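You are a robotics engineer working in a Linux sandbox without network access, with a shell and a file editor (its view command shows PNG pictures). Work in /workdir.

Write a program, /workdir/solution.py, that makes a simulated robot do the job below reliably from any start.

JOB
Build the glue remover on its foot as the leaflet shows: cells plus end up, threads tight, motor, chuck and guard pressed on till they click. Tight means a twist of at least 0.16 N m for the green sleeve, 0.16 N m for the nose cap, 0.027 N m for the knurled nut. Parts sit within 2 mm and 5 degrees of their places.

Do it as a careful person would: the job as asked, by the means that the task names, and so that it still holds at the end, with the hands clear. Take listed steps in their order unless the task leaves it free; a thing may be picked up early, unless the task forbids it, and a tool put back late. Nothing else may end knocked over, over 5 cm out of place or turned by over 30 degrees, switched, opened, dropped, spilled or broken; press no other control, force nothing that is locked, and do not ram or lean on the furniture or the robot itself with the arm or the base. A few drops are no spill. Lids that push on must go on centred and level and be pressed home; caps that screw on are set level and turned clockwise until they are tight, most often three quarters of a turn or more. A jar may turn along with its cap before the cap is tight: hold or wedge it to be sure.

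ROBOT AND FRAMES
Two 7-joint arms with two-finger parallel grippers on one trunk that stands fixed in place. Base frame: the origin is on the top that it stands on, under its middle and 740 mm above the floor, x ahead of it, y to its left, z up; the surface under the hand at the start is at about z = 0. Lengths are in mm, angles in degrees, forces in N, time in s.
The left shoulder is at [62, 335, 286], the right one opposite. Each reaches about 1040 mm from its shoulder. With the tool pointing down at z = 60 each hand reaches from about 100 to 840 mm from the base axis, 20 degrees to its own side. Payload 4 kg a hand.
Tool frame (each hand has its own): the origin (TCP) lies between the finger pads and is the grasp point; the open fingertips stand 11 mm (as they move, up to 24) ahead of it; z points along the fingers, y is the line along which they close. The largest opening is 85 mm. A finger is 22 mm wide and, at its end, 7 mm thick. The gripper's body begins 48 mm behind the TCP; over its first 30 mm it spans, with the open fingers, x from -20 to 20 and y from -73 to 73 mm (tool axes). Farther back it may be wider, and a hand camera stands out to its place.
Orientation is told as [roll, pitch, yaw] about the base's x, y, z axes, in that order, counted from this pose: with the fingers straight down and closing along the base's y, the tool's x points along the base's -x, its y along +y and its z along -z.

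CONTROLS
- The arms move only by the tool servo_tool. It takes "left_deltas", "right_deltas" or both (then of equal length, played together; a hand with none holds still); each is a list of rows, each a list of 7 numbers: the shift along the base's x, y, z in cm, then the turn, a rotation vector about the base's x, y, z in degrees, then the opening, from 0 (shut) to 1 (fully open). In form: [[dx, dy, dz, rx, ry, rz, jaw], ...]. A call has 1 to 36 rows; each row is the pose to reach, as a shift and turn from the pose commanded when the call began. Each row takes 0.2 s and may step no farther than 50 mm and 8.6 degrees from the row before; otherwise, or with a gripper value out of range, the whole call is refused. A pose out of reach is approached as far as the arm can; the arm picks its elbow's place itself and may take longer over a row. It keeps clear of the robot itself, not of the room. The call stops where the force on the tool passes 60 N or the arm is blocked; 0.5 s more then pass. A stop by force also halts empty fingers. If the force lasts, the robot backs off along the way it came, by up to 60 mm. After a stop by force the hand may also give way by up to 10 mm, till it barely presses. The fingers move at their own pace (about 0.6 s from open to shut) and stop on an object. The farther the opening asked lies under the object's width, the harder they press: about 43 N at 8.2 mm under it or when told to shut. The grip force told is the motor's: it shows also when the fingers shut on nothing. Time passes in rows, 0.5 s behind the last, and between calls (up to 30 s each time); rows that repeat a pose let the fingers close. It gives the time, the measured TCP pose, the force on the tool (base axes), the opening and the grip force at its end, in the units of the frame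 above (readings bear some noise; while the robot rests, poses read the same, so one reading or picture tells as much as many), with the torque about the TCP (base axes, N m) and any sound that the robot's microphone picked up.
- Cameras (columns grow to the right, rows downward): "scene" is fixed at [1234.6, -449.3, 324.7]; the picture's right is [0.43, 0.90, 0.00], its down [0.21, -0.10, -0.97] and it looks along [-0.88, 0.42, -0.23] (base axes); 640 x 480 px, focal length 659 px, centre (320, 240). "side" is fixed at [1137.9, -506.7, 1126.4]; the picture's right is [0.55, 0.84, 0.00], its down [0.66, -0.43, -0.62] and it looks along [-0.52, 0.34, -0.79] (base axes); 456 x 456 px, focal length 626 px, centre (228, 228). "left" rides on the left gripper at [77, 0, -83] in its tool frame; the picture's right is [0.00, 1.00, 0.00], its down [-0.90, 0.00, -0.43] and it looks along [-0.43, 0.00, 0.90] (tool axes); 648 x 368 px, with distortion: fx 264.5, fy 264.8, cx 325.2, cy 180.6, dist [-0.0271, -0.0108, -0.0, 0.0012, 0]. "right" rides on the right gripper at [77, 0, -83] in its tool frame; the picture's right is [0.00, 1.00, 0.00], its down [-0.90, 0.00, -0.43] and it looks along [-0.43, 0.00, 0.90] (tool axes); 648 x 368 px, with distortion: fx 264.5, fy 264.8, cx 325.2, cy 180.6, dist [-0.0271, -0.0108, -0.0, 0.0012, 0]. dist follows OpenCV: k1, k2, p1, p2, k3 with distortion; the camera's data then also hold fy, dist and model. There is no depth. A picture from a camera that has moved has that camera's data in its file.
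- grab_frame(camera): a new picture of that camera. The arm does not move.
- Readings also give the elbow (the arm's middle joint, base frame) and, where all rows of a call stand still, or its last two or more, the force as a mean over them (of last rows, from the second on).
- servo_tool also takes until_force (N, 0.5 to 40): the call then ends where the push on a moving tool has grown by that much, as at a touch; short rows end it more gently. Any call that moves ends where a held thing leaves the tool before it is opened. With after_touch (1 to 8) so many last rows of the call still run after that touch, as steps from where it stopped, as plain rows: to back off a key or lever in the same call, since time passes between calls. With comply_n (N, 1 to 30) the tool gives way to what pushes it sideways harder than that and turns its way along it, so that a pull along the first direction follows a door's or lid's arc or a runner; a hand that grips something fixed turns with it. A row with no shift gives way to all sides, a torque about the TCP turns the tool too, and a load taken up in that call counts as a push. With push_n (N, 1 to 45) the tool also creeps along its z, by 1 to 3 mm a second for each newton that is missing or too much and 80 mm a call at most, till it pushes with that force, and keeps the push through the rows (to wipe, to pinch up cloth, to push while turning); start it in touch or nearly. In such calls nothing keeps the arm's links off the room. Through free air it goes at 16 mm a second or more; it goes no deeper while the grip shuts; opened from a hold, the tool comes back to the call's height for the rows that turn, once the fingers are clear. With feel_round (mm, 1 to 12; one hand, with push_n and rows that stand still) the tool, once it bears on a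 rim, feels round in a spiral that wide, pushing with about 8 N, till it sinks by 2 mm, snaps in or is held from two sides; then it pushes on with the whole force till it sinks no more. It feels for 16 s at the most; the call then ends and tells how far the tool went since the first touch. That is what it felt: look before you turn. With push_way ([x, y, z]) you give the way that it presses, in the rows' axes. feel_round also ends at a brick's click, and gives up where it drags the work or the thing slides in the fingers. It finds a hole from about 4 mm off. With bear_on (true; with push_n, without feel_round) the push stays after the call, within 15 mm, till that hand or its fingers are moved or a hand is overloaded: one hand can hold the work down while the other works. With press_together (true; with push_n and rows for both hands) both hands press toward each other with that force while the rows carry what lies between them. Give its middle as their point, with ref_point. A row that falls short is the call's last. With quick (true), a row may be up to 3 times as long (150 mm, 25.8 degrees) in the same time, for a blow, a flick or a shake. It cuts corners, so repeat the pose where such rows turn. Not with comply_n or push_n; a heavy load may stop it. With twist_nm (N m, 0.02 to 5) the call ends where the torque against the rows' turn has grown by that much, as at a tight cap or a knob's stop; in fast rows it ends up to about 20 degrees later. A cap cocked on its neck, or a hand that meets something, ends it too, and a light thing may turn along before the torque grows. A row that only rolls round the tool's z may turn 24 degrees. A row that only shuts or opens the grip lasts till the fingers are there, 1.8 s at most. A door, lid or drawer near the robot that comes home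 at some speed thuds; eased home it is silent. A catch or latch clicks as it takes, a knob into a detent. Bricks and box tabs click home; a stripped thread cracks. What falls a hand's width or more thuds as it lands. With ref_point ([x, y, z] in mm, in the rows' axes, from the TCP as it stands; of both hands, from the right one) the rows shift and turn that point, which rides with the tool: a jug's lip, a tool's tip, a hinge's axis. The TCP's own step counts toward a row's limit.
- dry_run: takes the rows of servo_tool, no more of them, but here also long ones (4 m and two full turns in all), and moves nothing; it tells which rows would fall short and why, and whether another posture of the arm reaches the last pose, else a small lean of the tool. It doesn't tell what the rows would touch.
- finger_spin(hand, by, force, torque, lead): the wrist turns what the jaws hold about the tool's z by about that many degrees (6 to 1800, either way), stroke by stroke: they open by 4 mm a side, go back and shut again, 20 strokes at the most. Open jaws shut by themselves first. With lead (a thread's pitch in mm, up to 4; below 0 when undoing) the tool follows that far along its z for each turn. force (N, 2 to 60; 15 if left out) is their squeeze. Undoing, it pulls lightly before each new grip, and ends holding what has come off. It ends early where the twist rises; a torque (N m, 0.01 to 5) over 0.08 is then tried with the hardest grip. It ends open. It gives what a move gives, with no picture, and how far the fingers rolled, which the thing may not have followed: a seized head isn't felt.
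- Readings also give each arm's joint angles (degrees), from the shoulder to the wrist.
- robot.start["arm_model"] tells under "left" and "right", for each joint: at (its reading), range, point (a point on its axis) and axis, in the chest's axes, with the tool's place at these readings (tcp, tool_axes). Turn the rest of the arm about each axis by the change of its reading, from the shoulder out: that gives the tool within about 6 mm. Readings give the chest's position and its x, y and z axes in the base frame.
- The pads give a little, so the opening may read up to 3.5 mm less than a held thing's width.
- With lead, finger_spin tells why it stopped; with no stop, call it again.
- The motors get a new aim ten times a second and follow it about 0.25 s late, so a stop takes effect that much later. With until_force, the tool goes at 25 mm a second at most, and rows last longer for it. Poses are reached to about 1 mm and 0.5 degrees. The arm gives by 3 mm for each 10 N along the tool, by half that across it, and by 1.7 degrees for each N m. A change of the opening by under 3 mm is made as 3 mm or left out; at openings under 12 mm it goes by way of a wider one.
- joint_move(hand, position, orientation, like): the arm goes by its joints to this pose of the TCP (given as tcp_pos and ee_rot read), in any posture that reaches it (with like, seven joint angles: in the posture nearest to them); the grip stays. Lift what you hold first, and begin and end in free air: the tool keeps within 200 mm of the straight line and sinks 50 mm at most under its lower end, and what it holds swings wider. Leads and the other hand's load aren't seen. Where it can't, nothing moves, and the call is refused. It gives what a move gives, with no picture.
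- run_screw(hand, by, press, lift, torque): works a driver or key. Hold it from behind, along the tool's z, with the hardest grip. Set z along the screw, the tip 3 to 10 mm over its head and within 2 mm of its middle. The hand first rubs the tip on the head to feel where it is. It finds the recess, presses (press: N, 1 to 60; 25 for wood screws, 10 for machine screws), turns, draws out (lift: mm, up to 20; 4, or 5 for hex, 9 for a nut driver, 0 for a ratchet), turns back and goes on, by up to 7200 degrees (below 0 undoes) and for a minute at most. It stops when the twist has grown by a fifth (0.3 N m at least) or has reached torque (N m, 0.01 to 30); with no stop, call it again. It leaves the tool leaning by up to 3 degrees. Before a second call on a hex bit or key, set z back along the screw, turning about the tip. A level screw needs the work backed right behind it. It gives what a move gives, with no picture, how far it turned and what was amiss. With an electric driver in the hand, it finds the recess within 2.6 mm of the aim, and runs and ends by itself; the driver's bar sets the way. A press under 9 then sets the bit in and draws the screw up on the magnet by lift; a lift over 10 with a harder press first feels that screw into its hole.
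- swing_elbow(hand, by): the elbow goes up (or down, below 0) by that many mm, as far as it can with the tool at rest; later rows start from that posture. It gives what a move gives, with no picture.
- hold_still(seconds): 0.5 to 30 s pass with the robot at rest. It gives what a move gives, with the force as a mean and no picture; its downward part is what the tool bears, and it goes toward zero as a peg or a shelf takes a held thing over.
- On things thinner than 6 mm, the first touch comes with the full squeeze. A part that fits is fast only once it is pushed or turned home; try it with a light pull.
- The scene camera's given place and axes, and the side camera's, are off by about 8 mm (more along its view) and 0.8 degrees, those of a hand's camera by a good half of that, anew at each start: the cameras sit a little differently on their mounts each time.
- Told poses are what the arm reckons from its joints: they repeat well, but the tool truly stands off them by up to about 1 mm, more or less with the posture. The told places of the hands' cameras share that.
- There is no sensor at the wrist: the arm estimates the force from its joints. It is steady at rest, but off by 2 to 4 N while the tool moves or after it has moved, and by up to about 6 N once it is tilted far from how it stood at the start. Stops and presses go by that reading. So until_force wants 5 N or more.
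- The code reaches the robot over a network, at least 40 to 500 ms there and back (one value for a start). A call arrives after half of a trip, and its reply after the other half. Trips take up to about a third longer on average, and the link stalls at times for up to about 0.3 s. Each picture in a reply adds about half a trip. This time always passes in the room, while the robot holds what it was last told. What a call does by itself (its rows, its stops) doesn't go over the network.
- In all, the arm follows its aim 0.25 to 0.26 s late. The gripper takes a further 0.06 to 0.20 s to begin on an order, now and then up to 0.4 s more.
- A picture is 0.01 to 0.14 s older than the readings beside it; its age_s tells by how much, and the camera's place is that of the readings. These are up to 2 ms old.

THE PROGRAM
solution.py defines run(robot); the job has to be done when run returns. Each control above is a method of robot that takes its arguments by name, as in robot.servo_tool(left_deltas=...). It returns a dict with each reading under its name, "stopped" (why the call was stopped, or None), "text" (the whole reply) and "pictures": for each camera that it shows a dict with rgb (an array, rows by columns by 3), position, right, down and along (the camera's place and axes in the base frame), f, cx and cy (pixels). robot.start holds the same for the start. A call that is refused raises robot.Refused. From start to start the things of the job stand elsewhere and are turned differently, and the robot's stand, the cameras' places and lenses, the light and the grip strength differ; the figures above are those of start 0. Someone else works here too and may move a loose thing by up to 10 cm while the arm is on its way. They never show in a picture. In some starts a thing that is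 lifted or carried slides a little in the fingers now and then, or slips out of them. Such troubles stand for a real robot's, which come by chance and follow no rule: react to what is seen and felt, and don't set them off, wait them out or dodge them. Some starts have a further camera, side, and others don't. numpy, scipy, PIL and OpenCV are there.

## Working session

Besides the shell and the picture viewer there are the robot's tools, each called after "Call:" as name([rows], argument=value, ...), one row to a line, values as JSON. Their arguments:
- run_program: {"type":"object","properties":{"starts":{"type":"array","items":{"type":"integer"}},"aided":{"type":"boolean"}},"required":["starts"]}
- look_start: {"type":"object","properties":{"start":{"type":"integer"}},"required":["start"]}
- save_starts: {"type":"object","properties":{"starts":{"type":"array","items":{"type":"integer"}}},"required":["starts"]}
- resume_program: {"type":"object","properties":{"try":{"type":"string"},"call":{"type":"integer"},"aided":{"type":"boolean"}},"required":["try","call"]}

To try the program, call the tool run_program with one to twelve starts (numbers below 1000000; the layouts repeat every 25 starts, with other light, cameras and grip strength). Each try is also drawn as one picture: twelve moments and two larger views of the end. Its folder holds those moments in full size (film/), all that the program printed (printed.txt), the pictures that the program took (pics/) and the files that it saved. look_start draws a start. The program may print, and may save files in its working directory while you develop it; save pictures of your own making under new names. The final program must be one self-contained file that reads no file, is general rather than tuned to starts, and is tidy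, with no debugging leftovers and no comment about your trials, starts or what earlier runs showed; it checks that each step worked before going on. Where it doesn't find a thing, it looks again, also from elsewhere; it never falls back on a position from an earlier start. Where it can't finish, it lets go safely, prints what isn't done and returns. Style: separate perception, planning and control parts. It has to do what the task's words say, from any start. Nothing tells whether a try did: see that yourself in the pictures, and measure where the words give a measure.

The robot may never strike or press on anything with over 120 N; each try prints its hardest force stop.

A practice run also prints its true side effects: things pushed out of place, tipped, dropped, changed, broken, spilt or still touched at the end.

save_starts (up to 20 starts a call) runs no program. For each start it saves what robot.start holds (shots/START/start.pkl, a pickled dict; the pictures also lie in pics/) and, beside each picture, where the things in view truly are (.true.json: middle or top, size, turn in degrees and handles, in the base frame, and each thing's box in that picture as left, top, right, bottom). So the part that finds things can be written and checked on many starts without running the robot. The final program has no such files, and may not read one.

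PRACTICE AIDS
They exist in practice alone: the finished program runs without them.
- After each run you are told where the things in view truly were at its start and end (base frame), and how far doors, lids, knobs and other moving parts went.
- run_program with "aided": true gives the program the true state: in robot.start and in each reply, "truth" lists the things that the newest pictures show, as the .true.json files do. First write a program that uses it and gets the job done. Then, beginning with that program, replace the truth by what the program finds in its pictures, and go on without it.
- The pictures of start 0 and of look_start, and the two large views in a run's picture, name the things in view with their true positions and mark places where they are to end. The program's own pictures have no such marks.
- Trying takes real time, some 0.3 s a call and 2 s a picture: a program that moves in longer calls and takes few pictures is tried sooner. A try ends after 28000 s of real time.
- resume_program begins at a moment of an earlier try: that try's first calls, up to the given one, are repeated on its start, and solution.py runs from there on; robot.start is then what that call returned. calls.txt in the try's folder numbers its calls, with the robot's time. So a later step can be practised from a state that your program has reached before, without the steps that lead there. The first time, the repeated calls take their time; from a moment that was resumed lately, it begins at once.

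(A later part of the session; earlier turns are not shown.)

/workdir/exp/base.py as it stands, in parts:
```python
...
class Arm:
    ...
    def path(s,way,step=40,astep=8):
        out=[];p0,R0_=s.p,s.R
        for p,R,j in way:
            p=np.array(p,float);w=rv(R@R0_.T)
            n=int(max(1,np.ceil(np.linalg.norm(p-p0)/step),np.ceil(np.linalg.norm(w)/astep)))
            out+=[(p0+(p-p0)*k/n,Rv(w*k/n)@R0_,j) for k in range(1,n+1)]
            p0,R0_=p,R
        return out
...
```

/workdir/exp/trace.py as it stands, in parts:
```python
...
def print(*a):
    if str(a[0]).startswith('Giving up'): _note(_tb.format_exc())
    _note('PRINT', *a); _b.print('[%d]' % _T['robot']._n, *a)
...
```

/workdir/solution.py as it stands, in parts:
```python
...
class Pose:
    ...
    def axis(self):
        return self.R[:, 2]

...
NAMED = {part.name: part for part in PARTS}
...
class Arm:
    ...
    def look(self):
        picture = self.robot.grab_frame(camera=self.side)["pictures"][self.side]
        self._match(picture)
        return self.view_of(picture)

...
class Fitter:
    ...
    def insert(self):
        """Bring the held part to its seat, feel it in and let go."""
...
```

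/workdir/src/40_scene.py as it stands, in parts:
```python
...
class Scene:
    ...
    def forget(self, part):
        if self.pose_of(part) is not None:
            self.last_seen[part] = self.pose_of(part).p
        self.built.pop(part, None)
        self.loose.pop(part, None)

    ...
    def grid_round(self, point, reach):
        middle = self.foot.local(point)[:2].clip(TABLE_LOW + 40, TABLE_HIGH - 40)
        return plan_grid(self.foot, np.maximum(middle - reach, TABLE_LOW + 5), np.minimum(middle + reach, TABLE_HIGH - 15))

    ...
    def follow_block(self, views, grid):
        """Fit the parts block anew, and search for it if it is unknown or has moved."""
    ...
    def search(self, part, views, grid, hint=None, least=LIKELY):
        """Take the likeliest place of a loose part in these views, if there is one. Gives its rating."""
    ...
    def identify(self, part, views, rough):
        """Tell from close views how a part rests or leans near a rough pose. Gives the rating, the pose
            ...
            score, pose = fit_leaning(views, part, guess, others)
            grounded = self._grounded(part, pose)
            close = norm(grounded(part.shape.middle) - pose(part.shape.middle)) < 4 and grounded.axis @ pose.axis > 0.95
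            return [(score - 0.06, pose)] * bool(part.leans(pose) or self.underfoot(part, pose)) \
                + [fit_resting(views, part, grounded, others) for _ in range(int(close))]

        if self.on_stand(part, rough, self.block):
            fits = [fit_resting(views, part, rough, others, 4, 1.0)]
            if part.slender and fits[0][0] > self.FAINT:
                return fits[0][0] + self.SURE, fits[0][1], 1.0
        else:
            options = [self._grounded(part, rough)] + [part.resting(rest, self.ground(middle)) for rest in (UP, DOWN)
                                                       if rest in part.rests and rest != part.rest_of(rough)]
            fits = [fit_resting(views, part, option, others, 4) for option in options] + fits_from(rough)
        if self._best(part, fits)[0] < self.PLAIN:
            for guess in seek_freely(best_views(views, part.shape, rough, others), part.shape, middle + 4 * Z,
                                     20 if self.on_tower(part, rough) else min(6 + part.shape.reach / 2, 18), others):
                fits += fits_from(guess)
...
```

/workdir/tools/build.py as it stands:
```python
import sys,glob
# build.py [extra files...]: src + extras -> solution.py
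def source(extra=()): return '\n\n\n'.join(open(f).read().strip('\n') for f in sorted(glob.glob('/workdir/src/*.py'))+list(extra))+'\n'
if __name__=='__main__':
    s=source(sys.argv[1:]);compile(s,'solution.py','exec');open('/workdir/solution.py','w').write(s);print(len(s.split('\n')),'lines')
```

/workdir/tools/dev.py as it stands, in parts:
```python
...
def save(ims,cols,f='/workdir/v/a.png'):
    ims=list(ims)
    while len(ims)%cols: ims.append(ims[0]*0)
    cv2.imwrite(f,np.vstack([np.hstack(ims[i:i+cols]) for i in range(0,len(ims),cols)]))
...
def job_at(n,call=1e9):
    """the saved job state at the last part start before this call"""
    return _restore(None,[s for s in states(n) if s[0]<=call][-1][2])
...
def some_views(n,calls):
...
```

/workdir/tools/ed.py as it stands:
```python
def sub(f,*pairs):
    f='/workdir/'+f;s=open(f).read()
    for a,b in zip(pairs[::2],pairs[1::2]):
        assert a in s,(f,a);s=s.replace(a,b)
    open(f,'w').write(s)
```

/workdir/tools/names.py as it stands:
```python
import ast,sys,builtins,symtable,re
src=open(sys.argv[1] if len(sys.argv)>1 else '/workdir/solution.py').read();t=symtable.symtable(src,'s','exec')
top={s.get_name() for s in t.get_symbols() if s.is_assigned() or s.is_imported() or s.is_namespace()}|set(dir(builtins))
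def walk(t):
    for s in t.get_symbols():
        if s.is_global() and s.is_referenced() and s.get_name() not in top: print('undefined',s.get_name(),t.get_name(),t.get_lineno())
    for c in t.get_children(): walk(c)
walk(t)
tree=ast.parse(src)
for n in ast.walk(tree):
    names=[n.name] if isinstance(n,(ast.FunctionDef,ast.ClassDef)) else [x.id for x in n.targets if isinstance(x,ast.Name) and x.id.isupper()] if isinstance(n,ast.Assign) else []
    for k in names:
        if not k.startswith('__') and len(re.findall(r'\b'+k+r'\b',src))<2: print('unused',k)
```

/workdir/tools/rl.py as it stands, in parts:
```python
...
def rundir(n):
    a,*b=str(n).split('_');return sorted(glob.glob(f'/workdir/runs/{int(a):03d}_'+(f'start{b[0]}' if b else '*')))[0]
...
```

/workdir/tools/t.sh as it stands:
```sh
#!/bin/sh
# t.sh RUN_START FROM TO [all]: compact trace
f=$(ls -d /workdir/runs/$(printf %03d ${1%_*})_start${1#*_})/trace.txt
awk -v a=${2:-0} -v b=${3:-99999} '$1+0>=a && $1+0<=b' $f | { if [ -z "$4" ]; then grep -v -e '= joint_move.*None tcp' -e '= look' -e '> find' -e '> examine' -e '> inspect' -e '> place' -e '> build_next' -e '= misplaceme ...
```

```bash
cd /workdir
W=200 tools/t.sh 64_161 206 330 | grep -v "plan_stand" | head -130
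```

```text
 206 509 = measure(contact bridge,[2],[49.0,51.5]) -> (0.67,(398.6,-35.2,48.7)/ax[0.001,-0.002,1.0]/y-0.5) 
 206 509 < inspect -> True (0.1,0.2,48.4)/ax[0.001,-0.002,1.0]/y0.2 [1.5s]
 206 509 < sits -> True [1.5s]
 206 509 ===== round board
 213 524 = search(round board,[2],(508.5,-42.7,25.3)/ax[0.002,-0.002,1.0]/y-0.3,0.33) -> 0.93 (505.3,-46.9,25.3)/ax[-0.029,-0.021,0.999]/y0.6 
 213 524 = identify(round board,[2],(505.3,-46.9,25.3)/ax[-0.029,-0.021,0.999]/y0.6) -> (0.68,(505.2,-46.9,25.4)/ax[-0.041,-0.017,-0.999]/y-179.1,0.08) 
 213 524 < examine -> True (505.2,-46.9,25.4)/ax[-0.041,-0.017,-0.999]/y-179.1 [3.9s]
 213 524 = plan_toward_seat(round board,[2],0.60,False) False [7.5s]
 213 524 > take(round board,Carry(3.98 right w39.0 open[53.0,53.0] grasp(-3.0,-11.3,-17.6)/ax[0.215,0.801,0.559]/y75.0 goal(465.7,-147.1,19.5)/ax[0.0,0.985,0.174]/y2.7 above[3,54,1,90,-58,71,140] over
 217 544 = play([3],53.00) tcp(508.9,-58.4,103.3) F[2.7,5.8,-0.2] w53.2 
 218 546 = play([8],uf=9) tcp(509.6,-58.1,64.9) F[-0.4,5.9,0.2] w53.2 
 220 550 = play([8],uf=7) tcp(509.4,-58.3,42.6) F[1.0,5.3,0.1] w53.2 
 221 551 = play([3],0) tcp(509.5,-58.3,42.9) F[0.9,5.6,0.3] w37.6 
 222 551 = fit_gripped(round board,(505.7,-47.3,25.5)/ax[-0.034,-0.015,-0.999]/y-179.1,[3]) -> (-7.7,0.1,19.4)/ax[-0.828,0.001,0.56]/y-81.7 
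 223 553 = play([4]) tcp(509.8,-58.3,51.6) F[1.5,5.1,-1.6] w37.6 
 224 555 = play([5]) tcp(509.2,-58.4,103.7) F[1.2,4.9,-1.2] w37.6 
 224 555 < take held (-7.7,0.1,19.4)/ax[-0.828,0.001,0.56]/y-81.7 planned (-8.0,0.0,19.6)/ax[-0.829,-0.0,0.559]/y-81.5 
 224 555 > set_down((465.7,-147.1,19.5)/ax[0.0,0.985,0.174]/y2.7,[-6.03,42.01,1.99,114.21,-62.54,52.64,-29.99],53.00)
 228 566 = fit_held(round board,(-7.7,0.1,19.4)/ax[-0.828,0.001,0.56]/y-81.7) -> (-7.7,0.1,19.4)/ax[-0.828,0.001,0.56]/y-81.7 
 229 570 = play([11],uf=9) tcp(465.8,-165.9,33.1) F[-0.5,4.5,3.0] w37.6 
 230 573 = play([13],uf=5) -> TOUCH9 tcp(465.5,-166.3,27.2) F[0.1,3.4,3.9] w37.6 
 231 574 = play([3],53.00) tcp(465.5,-166.3,27.1) F[0.3,3.5,3.2] w53.2 
 232 576 = play([5]) tcp(466.1,-166.5,57.3) F[0.3,4.4,0.2] w53.2 
 233 578 = play([3]) tcp(465.4,-166.1,92.9) F[-0.3,3.2,-0.7] w53.2 
 234 580 = play([3],85.00) tcp(465.8,-166.2,92.4) F[0.0,3.4,0.0] w85.2 
 240 593 = search(round board,[2],(465.3,-147.3,19.5)/ax[0.0,0.985,0.174]/y2.7,0.33) -> 0.38 (468.7,-171.9,0.3)/up/y21.6 
 240 593 = identify(round board,[2],(468.7,-171.9,0.3)/up/y21.6) -> (0.72,(468.6,-173.4,4.5)/ax[-0.0,0.0,-1.0]/y-158.5,0.35) [2.0s]
 240 593 < examine -> True (468.6,-173.4,4.5)/ax[-0.0,0.0,-1.0]/y-158.5 [4.2s]
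 240 593 = plan_toward_seat(round board,[2],0.60,False) False 
 240 593 > take(round board,Carry(4.32 right w39.0 open[53.0,53.0] grasp(8.3,8.3,-17.6)/ax[-0.586,-0.586,0.559]/y-135.0 goal(465.5,-147.0,19.5)/ax[0.255,0.951,0.174]/y174.9 above[58,48,0,133,-81,-56,0
 244 608 = play([3],53.00) tcp(457.2,-169.9,82.0) F[-4.7,-1.0,1.7] w53.2 
 245 611 = play([8],uf=9) tcp(457.8,-168.9,44.4) F[-6.2,-3.5,2.0] w53.2 
 247 614 = play([6],uf=7) tcp(457.7,-168.5,25.3) F[-5.4,-2.6,0.8] w53.2 
 248 617 = play([17],uf=5) -> TOUCH12 tcp(457.7,-168.3,19.6) F[-6.0,-2.1,2.0] w53.2 
 249 619 = play([3],0) tcp(457.8,-168.6,21.1) F[-5.6,-2.3,3.4] w38.0 
 250 619 = fit_gripped(round board,(468.3,-173.4,4.4)/ax[0.0,0.001,-1.0]/y-158.5,[2]) -> (-6.8,0.1,19.5)/ax[-0.829,0.0,0.559]/y119.0 
 251 621 = play([4]) tcp(457.4,-168.6,27.3) F[-6.1,-3.1,-0.5] w38.0 
 252 623 = play([5]) tcp(456.9,-169.2,81.8) F[-4.7,-3.2,0.4] w38.0 
 252 623 < take held (-6.8,0.1,19.5)/ax[-0.829,0.0,0.559]/y119.0 planned (-8.0,-0.0,19.6)/ax[-0.829,-0.0,0.559]/y119.2 
 252 623 > set_down((465.5,-147.0,19.5)/ax[0.255,0.951,0.174]/y174.9,[-6.96,38.79,0.59,125.8,-81.68,44.48,-22.16],53.00)
 255 630 = fit_held(round board,(-6.8,0.1,19.5)/ax[-0.829,0.0,0.559]/y119.0) -> (-6.8,0.1,19.5)/ax[-0.829,0.0,0.559]/y119.0 
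 256 634 = play([11],uf=9) tcp(461.2,-165.3,33.5) F[0.5,3.9,2.7] w38.0 
 257 637 = play([13],uf=5) -> TOUCH9 tcp(460.5,-165.5,28.0) F[-0.4,2.7,3.0] w38.0 
 258 638 = play([3],53.00) tcp(460.5,-165.5,27.9) F[-0.4,2.9,2.4] w53.6 
 259 640 = play([6]) tcp(460.6,-164.9,58.3) F[0.1,3.7,1.3] w53.6 
 260 642 = play([3]) tcp(460.5,-164.6,93.3) F[-0.1,5.2,1.0] w53.6 
 261 644 = play([3],85.00) tcp(460.6,-164.6,93.0) F[-0.1,4.9,0.9] w85.2 
 267 656 = search(round board,[2],(465.2,-147.6,19.5)/ax[0.255,0.951,0.174]/y174.9,0.33) -> 0.63 (461.4,-159.3,0.3)/up/y28.4 
 267 656 = identify(round board,[2],(461.4,-159.3,0.3)/up/y28.4) -> (0.63,(461.4,-159.3,0.3)/up/y28.3,0.34) [1.6s]
 267 656 < examine -> True (461.4,-159.3,0.3)/up/y28.3 [3.8s]
 267 656 = plan_toward_seat(round board,[2],0.60,False) True 
 267 656 > take(round board,Carry(1.44 right w24.0 open[38.0,38.0] grasp(0.0,0.0,25.5)/ax[0.0,0.0,-1.0]/y-90.0 goal(398.6,-35.2,60.8)/up/y-0.5 above[23,34,0,106,0,40,-85] over[41,27,0,98,0,54,-131]))
 269 667 = play([3],38.00) tcp(461.0,-159.7,85.6) F[-1.4,0.8,-0.8] w38.0 
 270 669 = play([8],uf=9) tcp(461.5,-159.5,47.6) F[-1.4,0.4,0.9] w38.0 
 272 672 = play([6],uf=7) tcp(461.4,-159.6,29.9) F[-1.5,0.8,0.7] w38.0 
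 273 676 = play([17],uf=5) -> TOUCH15 tcp(462.0,-159.5,22.3) F[-1.0,0.2,1.6] w38.0 
 274 678 = play([3],0) tcp(462.1,-159.2,24.9) F[-1.4,0.1,7.6] w24.0 
 275 678 = fit_gripped(round board,(461.5,-159.3,-1.9)/ax[-0.003,-0.002,1.0]/y28.3,[1]) -> (-1.3,0.2,26.6)/ax[0.008,-0.0,-1.0]/y-90.2 
 276 680 = play([4]) tcp(461.2,-159.4,29.7) F[-0.9,-0.1,-1.4] w24.0 
 277 682 = play([5]) tcp(461.8,-159.3,85.9) F[-1.0,-0.8,0.0] w24.0 
 277 682 < take held (-1.3,0.2,26.6)/ax[0.008,-0.0,-1.0]/y-90.2 planned (0.0,0.0,25.5)/ax[0.0,0.0,-1.0]/y-90.0 
 277 682 > insert()
 279 687 = play([8]) tcp(398.5,-36.7,113.1) F[-1.4,2.2,-0.3] w24.0 
 280 687 = fit_held(round board,(-1.3,0.2,26.6)/ax[0.008,-0.0,-1.0]/y-90.2) -> (-1.3,0.2,26.6)/ax[0.008,-0.0,-1.0]/y-90.2 
 281 690 = play([4],uf=9) tcp(398.0,-37.3,94.9) F[-1.3,-0.1,1.1] w24.0 
 281 690 > _feel_in((398.3,-35.8,60.1)/up/y-0.5)
 282 692 = play([2]) tcp(398.7,-36.6,95.2) F[-0.8,-0.2,0.8] w24.0 
 283 693 = play([2]) tcp(398.7,-36.5,95.2) F[-0.9,0.0,0.7] w24.0 
 284 694 = play([2]) tcp(398.7,-36.5,95.2) F[-0.9,-0.1,0.8] w24.0 
 285 698 = play([15],uf=6) tcp(399.2,-36.2,81.8) F[-1.4,1.5,5.4] w24.0 
 286 700 = play([6],push_n=8.80) tcp(399.1,-36.4,81.8) F[-1.7,1.4,7.4] w24.0 
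 286 700 < _feel_in -> True 
 287 702 = play([3],38.00) tcp(399.1,-36.4,81.7) F[-1.2,-0.3,0.5] w38.0 
 288 704 = play([5]) tcp(398.2,-37.3,108.1) F[-1.4,1.0,-0.9] w38.0 
 288 704 > sits(round board,57,1.60)
 289 706 = play([3],85.00) tcp(398.2,-37.3,107.9) F[-1.4,1.2,-1.0] w84.8 
 295 717 = measure(round board,[2],[57.0,59.5,62.0]) -> (0.66,(399.1,-36.1,57.8)/ax[0.01,-0.008,1.0]/y-1.0) 
 295 717 < inspect -> True (0.7,-0.7,57.5)/ax[0.01,-0.008,1.0]/y-0.3 
 295 717 < sits -> True 
 295 717 ===== motor cup
 301 733 = search(motor cup,[2],(224.8,-5.1,0.3)/up/y-6.6,0.33) -> 0.70 (226.8,-3.1,0.3)/up/y-6.4 
 301 733 = identify(motor cup,[2],(226.8,-3.1,0.3)/up/y-6.4) -> (0.70,(226.8,-3.1,0.3)/up/y-6.4,0.11) 
 301 733 < examine -> True (226.8,-3.1,0.3)/up/y-6.4 [2.8s]
 301 733 = plan_toward_seat(motor cup,[2],0.60,True) True 
 301 733 > take(motor cup,Carry(1.31 right w38.8 open[52.8,52.8] grasp(0.0,0.0,24.7)/ax[0.0,0.0,-1.0]/y45.0 goal(398.6,-35.2,58.9)/up/y-0.5 above[63,28,0,119,0,33,-24] over[41,32,0,102,0,46,4]))
 303 740 = play([3],52.80) tcp(226.5,-3.7,84.8) F[-1.5,-0.3,0.3] w52.8 
 304 742 = play([8],uf=9) tcp(226.7,-3.3,47.0) F[-1.6,-0.3,1.0] w52.8 
 306 745 = play([8],uf=7) tcp(226.8,-2.9,24.1) F[-0.7,1.4,1.5] w52.8 
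 307 747 = play([3],0) tcp(226.9,-2.6,24.5) F[-0.6,1.5,1.9] w38.0 
 308 747 = fit_gripped(motor cup,(227.1,-2.8,0.3)/up/y-6.4,[0]) -> (-0.0,0.3,24.2)/ax[-0.001,0.0,-1.0]/y45.8 
 309 749 = play([4]) tcp(227.0,-2.9,33.3) F[-2.5,0.2,-0.8] w38.0 
 310 751 = play([5]) tcp(227.1,-2.4,85.0) F[-1.8,-0.1,-1.5] w38.0 
 310 751 < take held (-0.0,0.3,24.2)/ax[-0.001,0.0,-1.0]/y45.8 planned (0.0,0.0,24.7)/ax[0.0,0.0,-1.0]/y45.0 
 310 751 > insert()
 313 756 = play([2]) tcp(398.2,-35.6,111.1) F[-1.2,0.9,1.4] w38.0 
 314 756 = fit_held(motor cup,(-0.0,0.3,24.2)/ax[-0.001,0.0,-1.0]/y45.8) -> (-0.0,0.3,24.2)/ax[-0.001,0.0,-1.0]/y45.8 
 315 759 = play([4],uf=9) tcp(398.4,-35.0,92.7) F[-2.0,-0.3,1.6] w38.0 
 315 759 > _feel_in((398.8,-35.0,58.4)/up/y-0.5)
 316 760 = play([2]) tcp(398.5,-35.0,93.2) F[-2.0,-0.3,1.7] w38.0 
 317 764 = play([14],uf=6) -> TOUCH14 tcp(399.0,-34.3,82.5) F[-2.0,0.3,1.4] w38.0 
 318 766 = play([6],push_n=9.70) tcp(399.1,-34.2,82.5) F[-3.8,-1.3,9.5] w38.0 
 318 766 < _feel_in -> True 
 319 768 = play([3],52.80) tcp(399.0,-34.3,82.4) F[-1.0,1.3,0.6] w52.8 
 320 770 = play([5]) tcp(398.4,-34.6,108.2) F[-0.8,0.5,-1.1] w52.8 
 320 770 > sits(motor cup,58.60,1.60)
 321 772 = play([3],85.00) tcp(398.5,-34.5,108.1) F[-0.8,0.5,-1.1] w85.2 
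 327 782 = measure(motor cup,[2],[58.6,61.1]) -> (0.69,(398.5,-34.4,59.3)/ax[-0.001,-0.002,1.0]/y-0.5) 
 327 782 < inspect -> True (0.1,1.0,59.0)/ax[-0.001,-0.002,1.0]/y0.2 
 327 782 < sits -> True 
 327 782 ===== motor
```

```bash
cd /workdir && W=190 tools/t.sh 72_161 765 856 | grep -v "plan_stand\|search(" | head -70; ls runs/064_start161 | head -20
```

```text
 770 2072 = identify(rod guard,[2],(649.8,-269.3,11.0)/ax[-0.615,0.788,0.0]/y130.8) -> (0.50,(650.1,-269.2,11.0)/ax[-0.62,0.785,0.0]/y129.1,0.10) [4.4s]
 770 2072 < examine -> True (650.1,-269.2,11.0)/ax[-0.62,0.785,0.0]/y129.1 [6.4s]
 770 2072 = plan_toward_seat(rod guard,[2],0.60,True) True 
 770 2072 > take(rod guard,Carry(2.29 right w21.4 open[35.4,35.4] grasp(-16.5,0.0,69.0)/ax[0.829,-0.0,-0.559]/y-0.0 goal(398.5,-34.8,111.3)/up/y119.3 above[28,46,-3,93,51,48,61] over[7,33,0,
 773 2084 = play([3],35.40) tcp(607.2,-215.9,87.8) F[-2.7,-5.1,-0.1] w35.2 
 774 2087 = play([8],uf=9) tcp(607.7,-215.4,49.7) F[-3.5,-3.9,1.1] w35.2 
 776 2090 = play([8],uf=7) tcp(604.0,-215.3,27.0) F[-3.2,-5.2,1.8] w35.2 
 777 2091 = play([3],0) tcp(605.2,-215.2,27.2) F[-2.4,-4.6,2.3] w20.4 
 778 2091 = fit_gripped(rod guard,(648.6,-268.0,10.6)/ax[-0.639,0.769,0.0]/y130.5,[0]) -> (-47.1,-0.2,52.2)/ax[0.826,-0.0,-0.563]/y-0.2 
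 779 2094 = play([4]) tcp(605.0,-215.2,35.1) F[-3.2,-3.5,0.7] w20.4 
 780 2096 = play([5]) tcp(604.6,-215.2,87.3) F[-3.3,-4.8,-1.7] w20.4 
 780 2096 < take held (-47.1,-0.2,52.2)/ax[0.826,-0.0,-0.563]/y-0.2 planned (-48.0,0.0,52.3)/ax[0.829,0.0,-0.559]/y-0.0 
 780 2096 > insert()
 784 2107 = play([2]) tcp(406.4,-49.1,264.1) F[2.7,4.0,0.2] w20.0 
 785 2107 = fit_held(rod guard,(-47.1,-0.2,52.2)/ax[0.826,-0.0,-0.563]/y-0.2) -> (-48.7,-0.1,55.1)/ax[0.81,-0.001,-0.586]/y-0.2 
 785 2107 PRINT Setback: the rod guard has slid in the fingers and has to be taken anew
 785 2107 > recover()
 785 2107 > set_down((648.6,-268.0,10.6)/ax[-0.639,0.769,0.0]/y130.5,[27.81,45.54,-2.76,93.36,51.03,48.37,61.09],35.40)
 789 2118 = fit_held(rod guard,(-48.7,-0.1,55.1)/ax[0.81,-0.001,-0.586]/y-0.2) -> (-48.7,-0.1,55.1)/ax[0.81,-0.001,-0.586]/y-0.2 
 790 2122 = play([12],uf=9) tcp(602.9,-212.3,32.3) F[-3.0,-3.8,1.6] w19.6 
 791 2125 = play([13],uf=5) -> TOUCH11 tcp(602.7,-211.8,25.3) F[-4.3,-4.1,1.4] w19.6 
 792 2126 = play([3],35.40) tcp(603.1,-212.6,25.2) F[-4.1,-3.9,0.3] w35.6 
 793 2128 = play([5]) tcp(603.1,-212.7,55.4) F[-4.5,-4.3,0.9] w35.6 
 793 2128 ===== rod guard
 793 2128 > review()
 794 2130 = play([3],85.00) tcp(603.2,-212.7,55.2) F[-4.7,-4.3,0.9] w85.2 
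 801 2149 = identify(rod guard,[2],(648.0,-269.4,10.6)/ax[-0.634,0.774,0.0]/y130.6) -> (0.58,(648.1,-269.8,11.0)/ax[-0.633,0.774,-0.0]/y-51.0,0.07) 
 801 2149 < examine -> True (648.1,-269.8,11.0)/ax[-0.633,0.774,-0.0]/y-51.0 [2.8s]
 801 2149 = plan_toward_seat(rod guard,[2],0.60,True) True 
 801 2149 > take(rod guard,Carry(2.51 right w21.4 open[35.4,35.4] grasp(-16.5,0.0,69.0)/ax[0.829,-0.0,-0.559]/y-0.0 goal(398.5,-34.8,111.3)/up/y119.3 above[28,45,-3,95,52,47,61] over[7,33,0,
 805 2163 = play([3],35.40) tcp(604.0,-216.4,87.3) F[-2.4,-3.8,0.8] w35.6 
 806 2166 = play([8],uf=9) tcp(604.6,-216.3,49.7) F[-4.5,-5.0,0.6] w35.6 
 808 2169 = play([8],uf=7) tcp(601.5,-214.3,27.3) F[-2.8,-3.3,0.8] w35.6 
 809 2170 = play([3],0) tcp(601.5,-214.4,27.4) F[-3.0,-3.6,0.8] w20.4 
 810 2170 = fit_gripped(rod guard,(645.8,-267.2,10.6)/ax[-0.643,0.766,-0.0]/y-50.5,[0]) -> (-47.8,0.1,52.3)/ax[0.829,-0.001,-0.559]/y0.1 
 811 2172 = play([4]) tcp(601.6,-214.5,34.7) F[-3.7,-3.2,-0.6] w20.4 
 812 2174 = play([5]) tcp(601.5,-214.3,87.7) F[-3.2,-4.6,0.3] w20.4 
 812 2174 < take held (-47.8,0.1,52.3)/ax[0.829,-0.001,-0.559]/y0.1 planned (-48.0,0.0,52.3)/ax[0.829,0.0,-0.559]/y-0.0 
 812 2174 > insert()
 816 2185 = play([2]) tcp(406.5,-49.2,265.3) F[2.1,3.1,0.4] w20.4 
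 817 2185 = fit_held(rod guard,(-47.8,0.1,52.3)/ax[0.829,-0.001,-0.559]/y0.1) -> (-47.8,0.1,52.3)/ax[0.829,-0.001,-0.559]/y0.1 
 818 2188 = play([4],uf=9) tcp(406.4,-50.1,246.9) F[1.8,3.8,0.5] w20.4 
 818 2188 > _feel_in((398.4,-35.9,111.2)/up/y119.3)
 819 2189 = play([2]) tcp(406.3,-50.1,247.2) F[1.9,3.7,0.4] w20.4 
 820 2190 = play([2]) tcp(406.2,-51.1,247.1) F[1.8,5.0,0.7] w20.4 
 821 2191 = play([2]) tcp(406.2,-50.0,247.3) F[2.4,4.1,1.1] w20.4 
 822 2199 = play([36],uf=6) -> TOUCH35 tcp(406.2,-50.3,183.6) F[1.8,3.6,2.6] w20.4 
 823 2201 = play([6],push_n=9.10) tcp(406.5,-50.1,183.2) F[1.3,3.2,8.5] w20.4 
 824 2218 = play([6],push_n=10.10,feel_round=2.50) tcp(407.7,-48.5,182.3) F[-0.6,5.9,6.2] w19.6 
 824 2218 < _feel_in -> True 
 825 2220 = play([3],35.40) tcp(407.6,-48.7,182.4) F[2.3,4.4,-0.4] w35.6 
 826 2222 = play([5]) tcp(409.9,-50.3,209.3) F[2.5,3.2,0.1] w35.6 
 826 2222 > sits(rod guard,111,2.00)
 827 2224 = play([3]) tcp(409.7,-50.3,244.2) F[1.1,3.9,-0.7] w35.6 
 828 2226 = play([3],85.00) tcp(409.7,-50.3,244.0) F[1.1,4.0,-0.8] w85.2 
 834 2239 = measure(rod guard,[2],[110.0,112.5,115.0]) -> (0.75,(398.8,-34.8,111.3)/ax[0.005,-0.003,1.0]/y-0.7) 
 834 2239 < inspect -> True (0.3,0.6,111.0)/ax[0.005,-0.003,1.0]/y0.0 [2.0s]
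 834 2239 < sits -> True [2.0s]
 834 2239 > click(rod guard)
 834 2239 > _stand_over(rod guard,70.10,0.00,0.00,40)
 837 2245 = play([3],0.00) tcp(398.8,-35.4,236.4) F[-1.8,-1.0,0.1] w0.0 
 839 2248 = play([6],uf=9) tcp(399.3,-35.0,209.8) F[-1.8,-0.9,0.8] w0.0 
 839 2248 < _stand_over -> (399.0,-35.0,205.2)/ax[0.0,0.0,-1.0]/y60.0 
 840 2251 = play([12],uf=5) -> TOUCH10 tcp(399.3,-34.8,204.0) F[-0.1,-1.3,2.5] w0.0 
 841 2253 = play([3]) tcp(398.8,-34.7,203.9) F[0.4,-1.6,5.5] w0.0 
 842 2254 = play([3]) tcp(399.3,-34.4,203.7) F[0.3,-2.0,9.0] w0.0 
 843 2256 = play([3]) tcp(399.3,-34.7,203.6) F[-0.2,-1.9,12.5] w0.0 
 844 2257 = play([3]) tcp(399.9,-34.6,203.6) F[-0.1,-1.8,16.1] w0.0 
 845 2258 = play([3]) tcp(399.5,-34.5,203.5) F[0.0,-2.1,17.8] w0.0 
 846 2260 = play([3]) tcp(399.9,-34.8,203.4) F[-0.7,-1.8,20.2] w0.0 
calls.txt
film
film.png
log.pkl
log_00461.pkl
pics
printed.txt
solution.py
states.pkl
trace.txt
```

```bash
cd /workdir && ls runs/064_start161/film runs/072_start161/film && python3 - <<'E'
from PIL import Image
import glob
ims=[]
for r in ('064_start161','072_start161'):
    im=Image.open(f'runs/{r}/film.png');w,h=im.size;print(w,h)
    ims.append(im.crop((0,int(h*0.55),w,h)))
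W=max(i.size[0] for i in ims);o=Image.new('RGB',(W,sum(i.size[1] for i in ims)))
y=0
for i in ims:o.paste(i,(0,y));y+=i.size[1]
o.thumbnail((1300,1300));o.save('v/a.png')
E
```

```text
runs/064_start161/film:
00_0s.png
01_68s.png
02_140s.png
03_240s.png
04_336s.png
05_518s.png
06_713s.png
07_1061s.png
08_1256s.png
09_1548s.png
10_1829s.png
11_2252s.png

runs/072_start161/film:
00_0s.png
01_68s.png
02_140s.png
03_240s.png
04_375s.png
05_518s.png
06_792s.png
07_1060s.png
08_1331s.png
09_1641s.png
10_1932s.png
11_2280s.png
1280 1000
1280 1000
```

View /workdir/v/a.png

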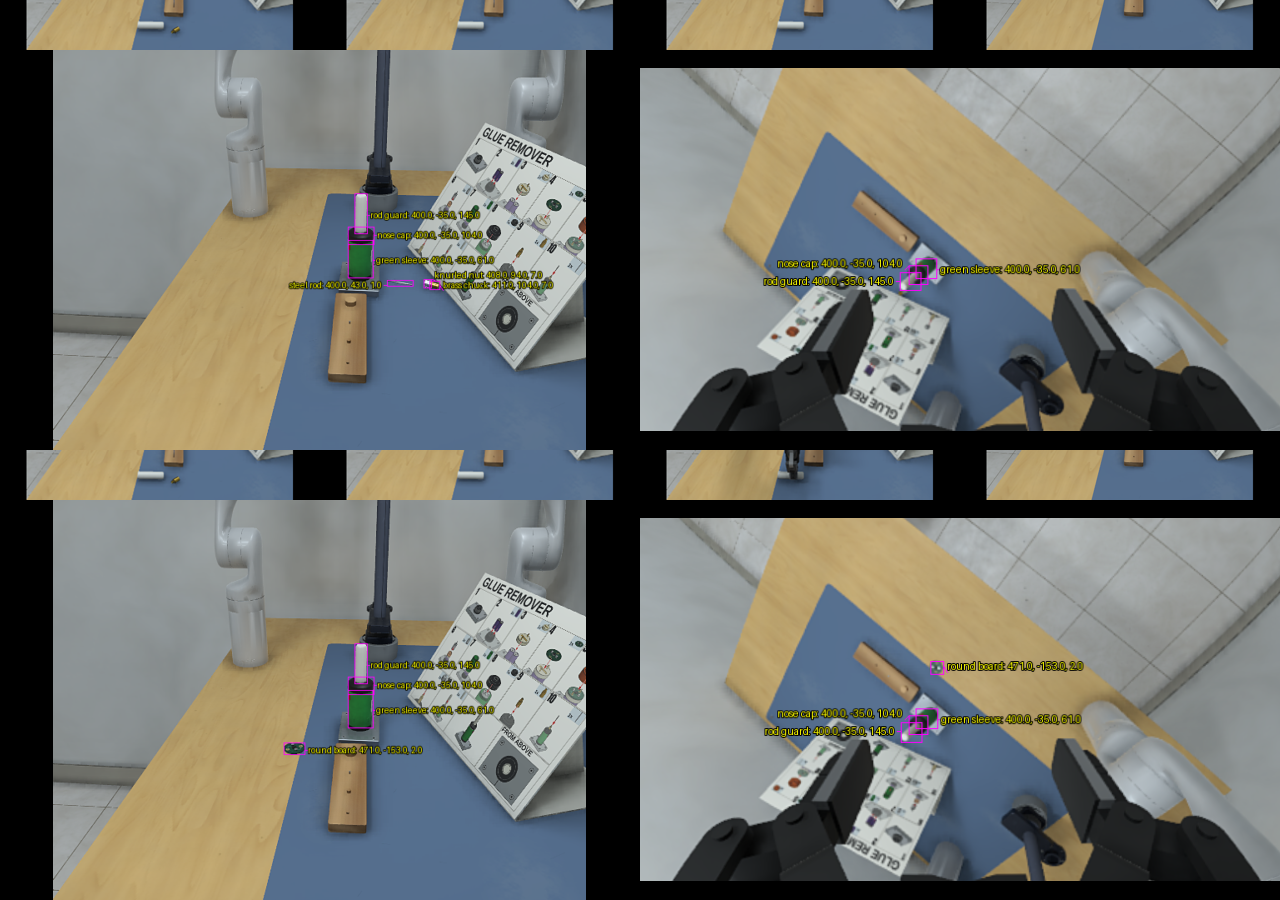

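```bash
cd /workdir && export OMP_NUM_THREADS=1; for d in runs/0{50,53,55,59,61,62,64}_*; do grep -m1 "identify(round board" $d/trace.txt | sed "s/.*-> (/ /; s|^|$(basename $d)|" ; done | awk '{print}' | sed 's/(\([-0-9.]*\),\([-0-9.]*\),/(/' | cut -c1-90 | sort -t' ' -k2 | awk 'NR<=14 || /-0.99|-1.0\]/'; grep -n "def fit_resting" -A22 src/35_search.py;  grep -n "def fit_leaning" -A12 src/35_search.py; W=150 tools/t.sh 64_161 206 213 all | head -20
```

```text
053_start113 0.55, (643.4, -67.9, 25.3)/ax[0.003, -0.027, 1.0]/y3.9, 0.02)  [9.6s]
050_start106 0.56, (634.4, -72.7, 25.3)/ax[0.021, 0.003, 1.0]/y-26.6, 0.11)  
064_start164 0.62, (621.2, -92.1, 25.3)/ax[0.025, -0.01, 1.0]/y-9.5, 0.02)  
062_start51 0.63, (619.1, -26.1, 25.3)/ax[0.026, -0.005, 1.0]/y-3.6, 0.02)  
059_start136 0.64, (506.5, -45.4, 25.3)/ax[0.025, 0.035, 0.999]/y1.4, 0.05)  
061_start156 0.64, (634.9, -73.0, 25.3)/ax[-0.024, -0.031, 0.999]/y-27.0, 0.01)  
053_start115 0.65, (490.2, 76.1, 25.3)/ax[0.045, -0.005, 0.999]/y179.8, 0.06)  
061_start154 0.65, (514.7, -178.4, 25.3)/ax[0.005, 0.036, 0.999]/y17.7, 0.04)  [1.5s]
053_start123 0.65, (610.5, -128.9, 25.3)/ax[0.026, -0.008, 1.0]/y9.0, 0.02)  
064_start160 0.65, (610.6, -74.4, 25.3)/ax[0.022, -0.008, 1.0]/y-0.4, 0.04)  
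050_start110 0.65, (611.8, -75.3, 25.3)/ax[0.036, 0.012, 0.999]/y0.1, 0.05)  
059_start146 0.66, (502.4, -109.5, 25.3)/ax[0.026, -0.0, 1.0]/y4.5, 0.02)  
059_start145 0.66, (590.4, -66.6, 25.3)/ax[0.006, -0.007, 1.0]/y-1.0, 0.05)  
059_start138 0.66, (644.3, -69.4, 25.3)/ax[0.026, -0.009, 1.0]/y4.3, 0.03)  
064_start161 0.68, (505.2, -46.9, 25.4)/ax[-0.041, -0.017, -0.999]/y-179.1, 0.08)  
055_start130 0.68, (646.7, 15.4, 25.4)/ax[-0.03, 0.009, -1.0]/y174.8, 0.06)  
179:def fit_resting(views, part, pose, others=(), span=0.0, wobble=0.0):
180-    """Fit a part that rests on a top, where it may lean by wobble. Gives its rating and pose."""
181-    shape, lying = part.shape, abs(pose.axis[2]) < 0.97
182-    views = best_views(views, shape, pose, others)
183-    if span:
184-        pose = seek(views, shape, pose, span, (-18, -9, 0, 9, 18) if lying else (0,), others)
185-    score, pose = settle(views, shape, pose, [6, 6, 0, wobble, wobble, 10 * lying], others)
186-    if part.keyed and score > 0.1 and not lying:
187-        pose = turned_to_marks(views, shape, pose, others)
188-    return loose_rating(views, shape, pose, others), pose
189-
190-
191-def fit_leaning(views, part, pose, others):
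192-    """Fit a part at any slope and height. Gives its rating and pose."""
193-    views = best_views(views, part.shape, pose, others)
194-    pose = refine(views, part.plain, pose, [5, 5, 5, 12, 12, 0], pose.R, others, (7, 5, 4, 3))
195-    if part.keyed and edge_score(views, part.plain, pose, others) > 0.2:
196-        pose = turned_to_marks(views, part.shape, pose, others)
197-    pose = refine(views, part.shape, pose, [3, 3, 3, 8, 8, 3 * part.keyed], pose.R, others, (3, 2.5, 2, 1.5))
198-    return loose_rating(views, part.shape, pose, others), pose
199-
200-
201-def streak_score(views, pose, low, high, others):
191:def fit_leaning(views, part, pose, others):
192-    """Fit a part at any slope and height. Gives its rating and pose."""
193-    views = best_views(views, part.shape, pose, others)
194-    pose = refine(views, part.plain, pose, [5, 5, 5, 12, 12, 0], pose.R, others, (7, 5, 4, 3))
195-    if part.keyed and edge_score(views, part.plain, pose, others) > 0.2:
196-        pose = turned_to_marks(views, part.shape, pose, others)
197-    pose = refine(views, part.shape, pose, [3, 3, 3, 8, 8, 3 * part.keyed], pose.R, others, (3, 2.5, 2, 1.5))
198-    return loose_rating(views, part.shape, pose, others), pose
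199-
200-
201-def streak_score(views, pose, low, high, others):
202-    """How much the pictures show a thin line along a pose's axis, between two heights."""
203-    points, score = pose(np.outer(np.arange(low, high + 1, 2), Z)), 0.0
 206 509 = look(right) -> 
 206 509 = misplacement(contact bridge,[1]) -> [-0.08,0.44,-0.42] 
 206 509 = measure(contact bridge,[2],[49.0,51.5]) -> (0.67,(398.6,-35.2,48.7)/ax[0.001,-0.002,1.0]/y-0.5) 
 206 509 < inspect -> True (0.1,0.2,48.4)/ax[0.001,-0.002,1.0]/y0.2 [1.5s]
 206 509 < sits -> True [1.5s]
 206 509 ===== round board
 206 509 > build_next()
 206 509 > place(round board)
 206 509 > find(round board)
 206 509 > examine(round board)
 207 513 = joint_move([59.63,33.85,1.96,96.21,2.39,64.71,52.64]) tcp(280.7,-0.9,134.5) F[-1.7,-0.6,-0.1] w85.2 
 208 515 = joint_move([28.54,33.86,1.53,96.06,-25.41,54.74,80.94]) tcp(425.5,-20.8,142.2) F[-1.0,3.9,0.0] w85.2 
 209 518 = joint_move([14.41,41.08,0.01,100.48,-42.05,39.55,109.9]) tcp(516.9,-75.3,78.6) F[-1.6,2.4,1.3] w85.2 
 210 518 = look(right) -> 
 211 522 = joint_move([35.91,31.33,0.48,100.26,6.26,40.86,112.29]) tcp(475.3,-59.8,131.0) F[-0.2,0.0,-1.0] w85.2 
 212 524 = joint_move([38.31,37.16,-0.03,101.56,19.83,30.21,126.47]) tcp(505.5,-43.3,86.8) F[-2.6,-0.2,1.2] w85.2 
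 213 524 = look(right) -> 
 213 524 = search(round board,[2],(508.5,-42.7,25.3)/ax[0.002,-0.002,1.0]/y-0.3,0.33) -> 0.93 (505.3,-46.9,25.3)/ax[-0.029,-0.021,0.999]/y0.6 
 213 524 = identify(round board,[2],(505.3,-46.9,25.3)/ax[-0.029,-0.021,0.999]/y0.6) -> (0.68,(505.2,-46.9,25.4)/ax[-0.041,-0.017,-0.999]/y-179.1,0.08
 213 524 < examine -> True (505.2,-46.9,25.4)/ax[-0.041,-0.017,-0.999]/y-179.1 [3.9s]
```

```bash
cd /workdir && export OMP_NUM_THREADS=1 && python3 - <<'E'
import sys;sys.path.insert(0,'tools')
from ed import sub
sub('src/40_scene.py','''            if part.slender and fits[0][0] > self.FAINT:
''','''            if fits[0][0] > (self.FAINT if part.slender else self.PLAIN):
''')
E
W=170 tools/t.sh 55_130 0 400 all | grep -B6 -m1 "identify(round board" | cut -c1-170
cat > /tmp/d2.py <<'E'
exec(open('tools/dev.py').read())
import re
for run in ('064_161','055_130'):
    T=open(rundir(run)+'/trace.txt').read().split('\n');k=next(i for i,l in enumerate(T) if 'identify(round board' in l)
    calls=[int(l.split()[0]) for l in T[:k] if '= look(' in l][-2:]
    J=job_at(run,calls[0]);S=J.scene;p=NAMED['round board'];V=list(some_views(run,calls).values())
    S.follow_block(V,S.grid_round(S.loose[p].p,230));b=S.loose[p];S.forget(p);S.search(p,V,S.grid_round(b.p,70),b,S.SURE)
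    s,q,l=S.identify(p,V,S.loose.pop(p));print(run,calls,round(s,2),q,q.axis.round(2),l)
E
python3 /tmp/d2.py; python3 tools/build.py; python3 tools/names.py; grep -n -i "run 0\|start [0-9]\|trial\|debug\|TODO\|open(\|truth\|pickle\|sleep" solution.py; head -12 solution.py
```

```text
 153 367 = joint_move([30.34,44.19,-0.1,91.03,-0.39,19.14,0.19]) tcp(618.0,0.3,85.4) F[1.4,-0.3,0.8] w85.3 
 154 367 = look(right) -> 
 155 370 = joint_move([31.01,44.51,-8.61,85.15,10.45,24.56,35.6]) tcp(598.0,73.9,111.3) F[2.4,-2.4,-0.6] w85.3 
 156 376 = joint_move([35.57,50.89,-0.02,70.24,13.53,46.45,136.23]) tcp(630.3,15.8,91.5) F[3.6,-1.8,0.7] w85.3 
 157 376 = look(right) -> 
 157 376 = search(round board,[2],(645.8,16.1,25.3)/ax[-0.001,-0.009,1.0]/y-2.5,0.33) -> 0.95 (646.7,15.3,25.3)/ax[-0.024,0.009,1.0]/y-5.2 
 157 376 = identify(round board,[2],(646.7,15.3,25.3)/ax[-0.024,0.009,1.0]/y-5.2) -> (0.68,(646.7,15.4,25.4)/ax[-0.03,0.009,-1.0]/y174.8,0.06) 
064_161 [210, 213] 0.94 (505.3, -46.9, 25.3) [-0.04 -0.03  1.  ] 1.0
055_130 [154, 157] 0.95 (646.7, 15.3, 25.3) [-0.03  0.02  1.  ] 1.0
2967 lines
1754:def room_to_open(obstacles, tool, hold, leeway=0.6):
1785:        picks = [(k, room) for k, grasp in enumerate(grasps) if (room := room_to_open(things, start @ grasp, hold, leeway))]
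1790:        places = [(k, room) for k, pose in enumerate(goals) if (room := room_to_open(things, pose @ hold.pose, hold))]
1944:    grips = [(tool, room[1]) for tool in tools if (room := room_to_open(things, tool, hold))
"""Builds the glue remover on its foot. Lengths are in mm, angles in degrees, forces in N."""

import itertools
from collections import namedtuple

import cv2
import numpy as np
from scipy.ndimage import gaussian_filter1d
from scipy.optimize import least_squares
from scipy.spatial import cKDTree
from scipy.spatial.transform import Rotation
```

```bash
cd /workdir && rm -rf keep/src_run73 && cp -r src keep/src_run73 && cp solution.py keep/solution_run73.py && python3 -c "import ast;ast.parse(open('solution.py').read());print('ok')"
```

```text
ok
```

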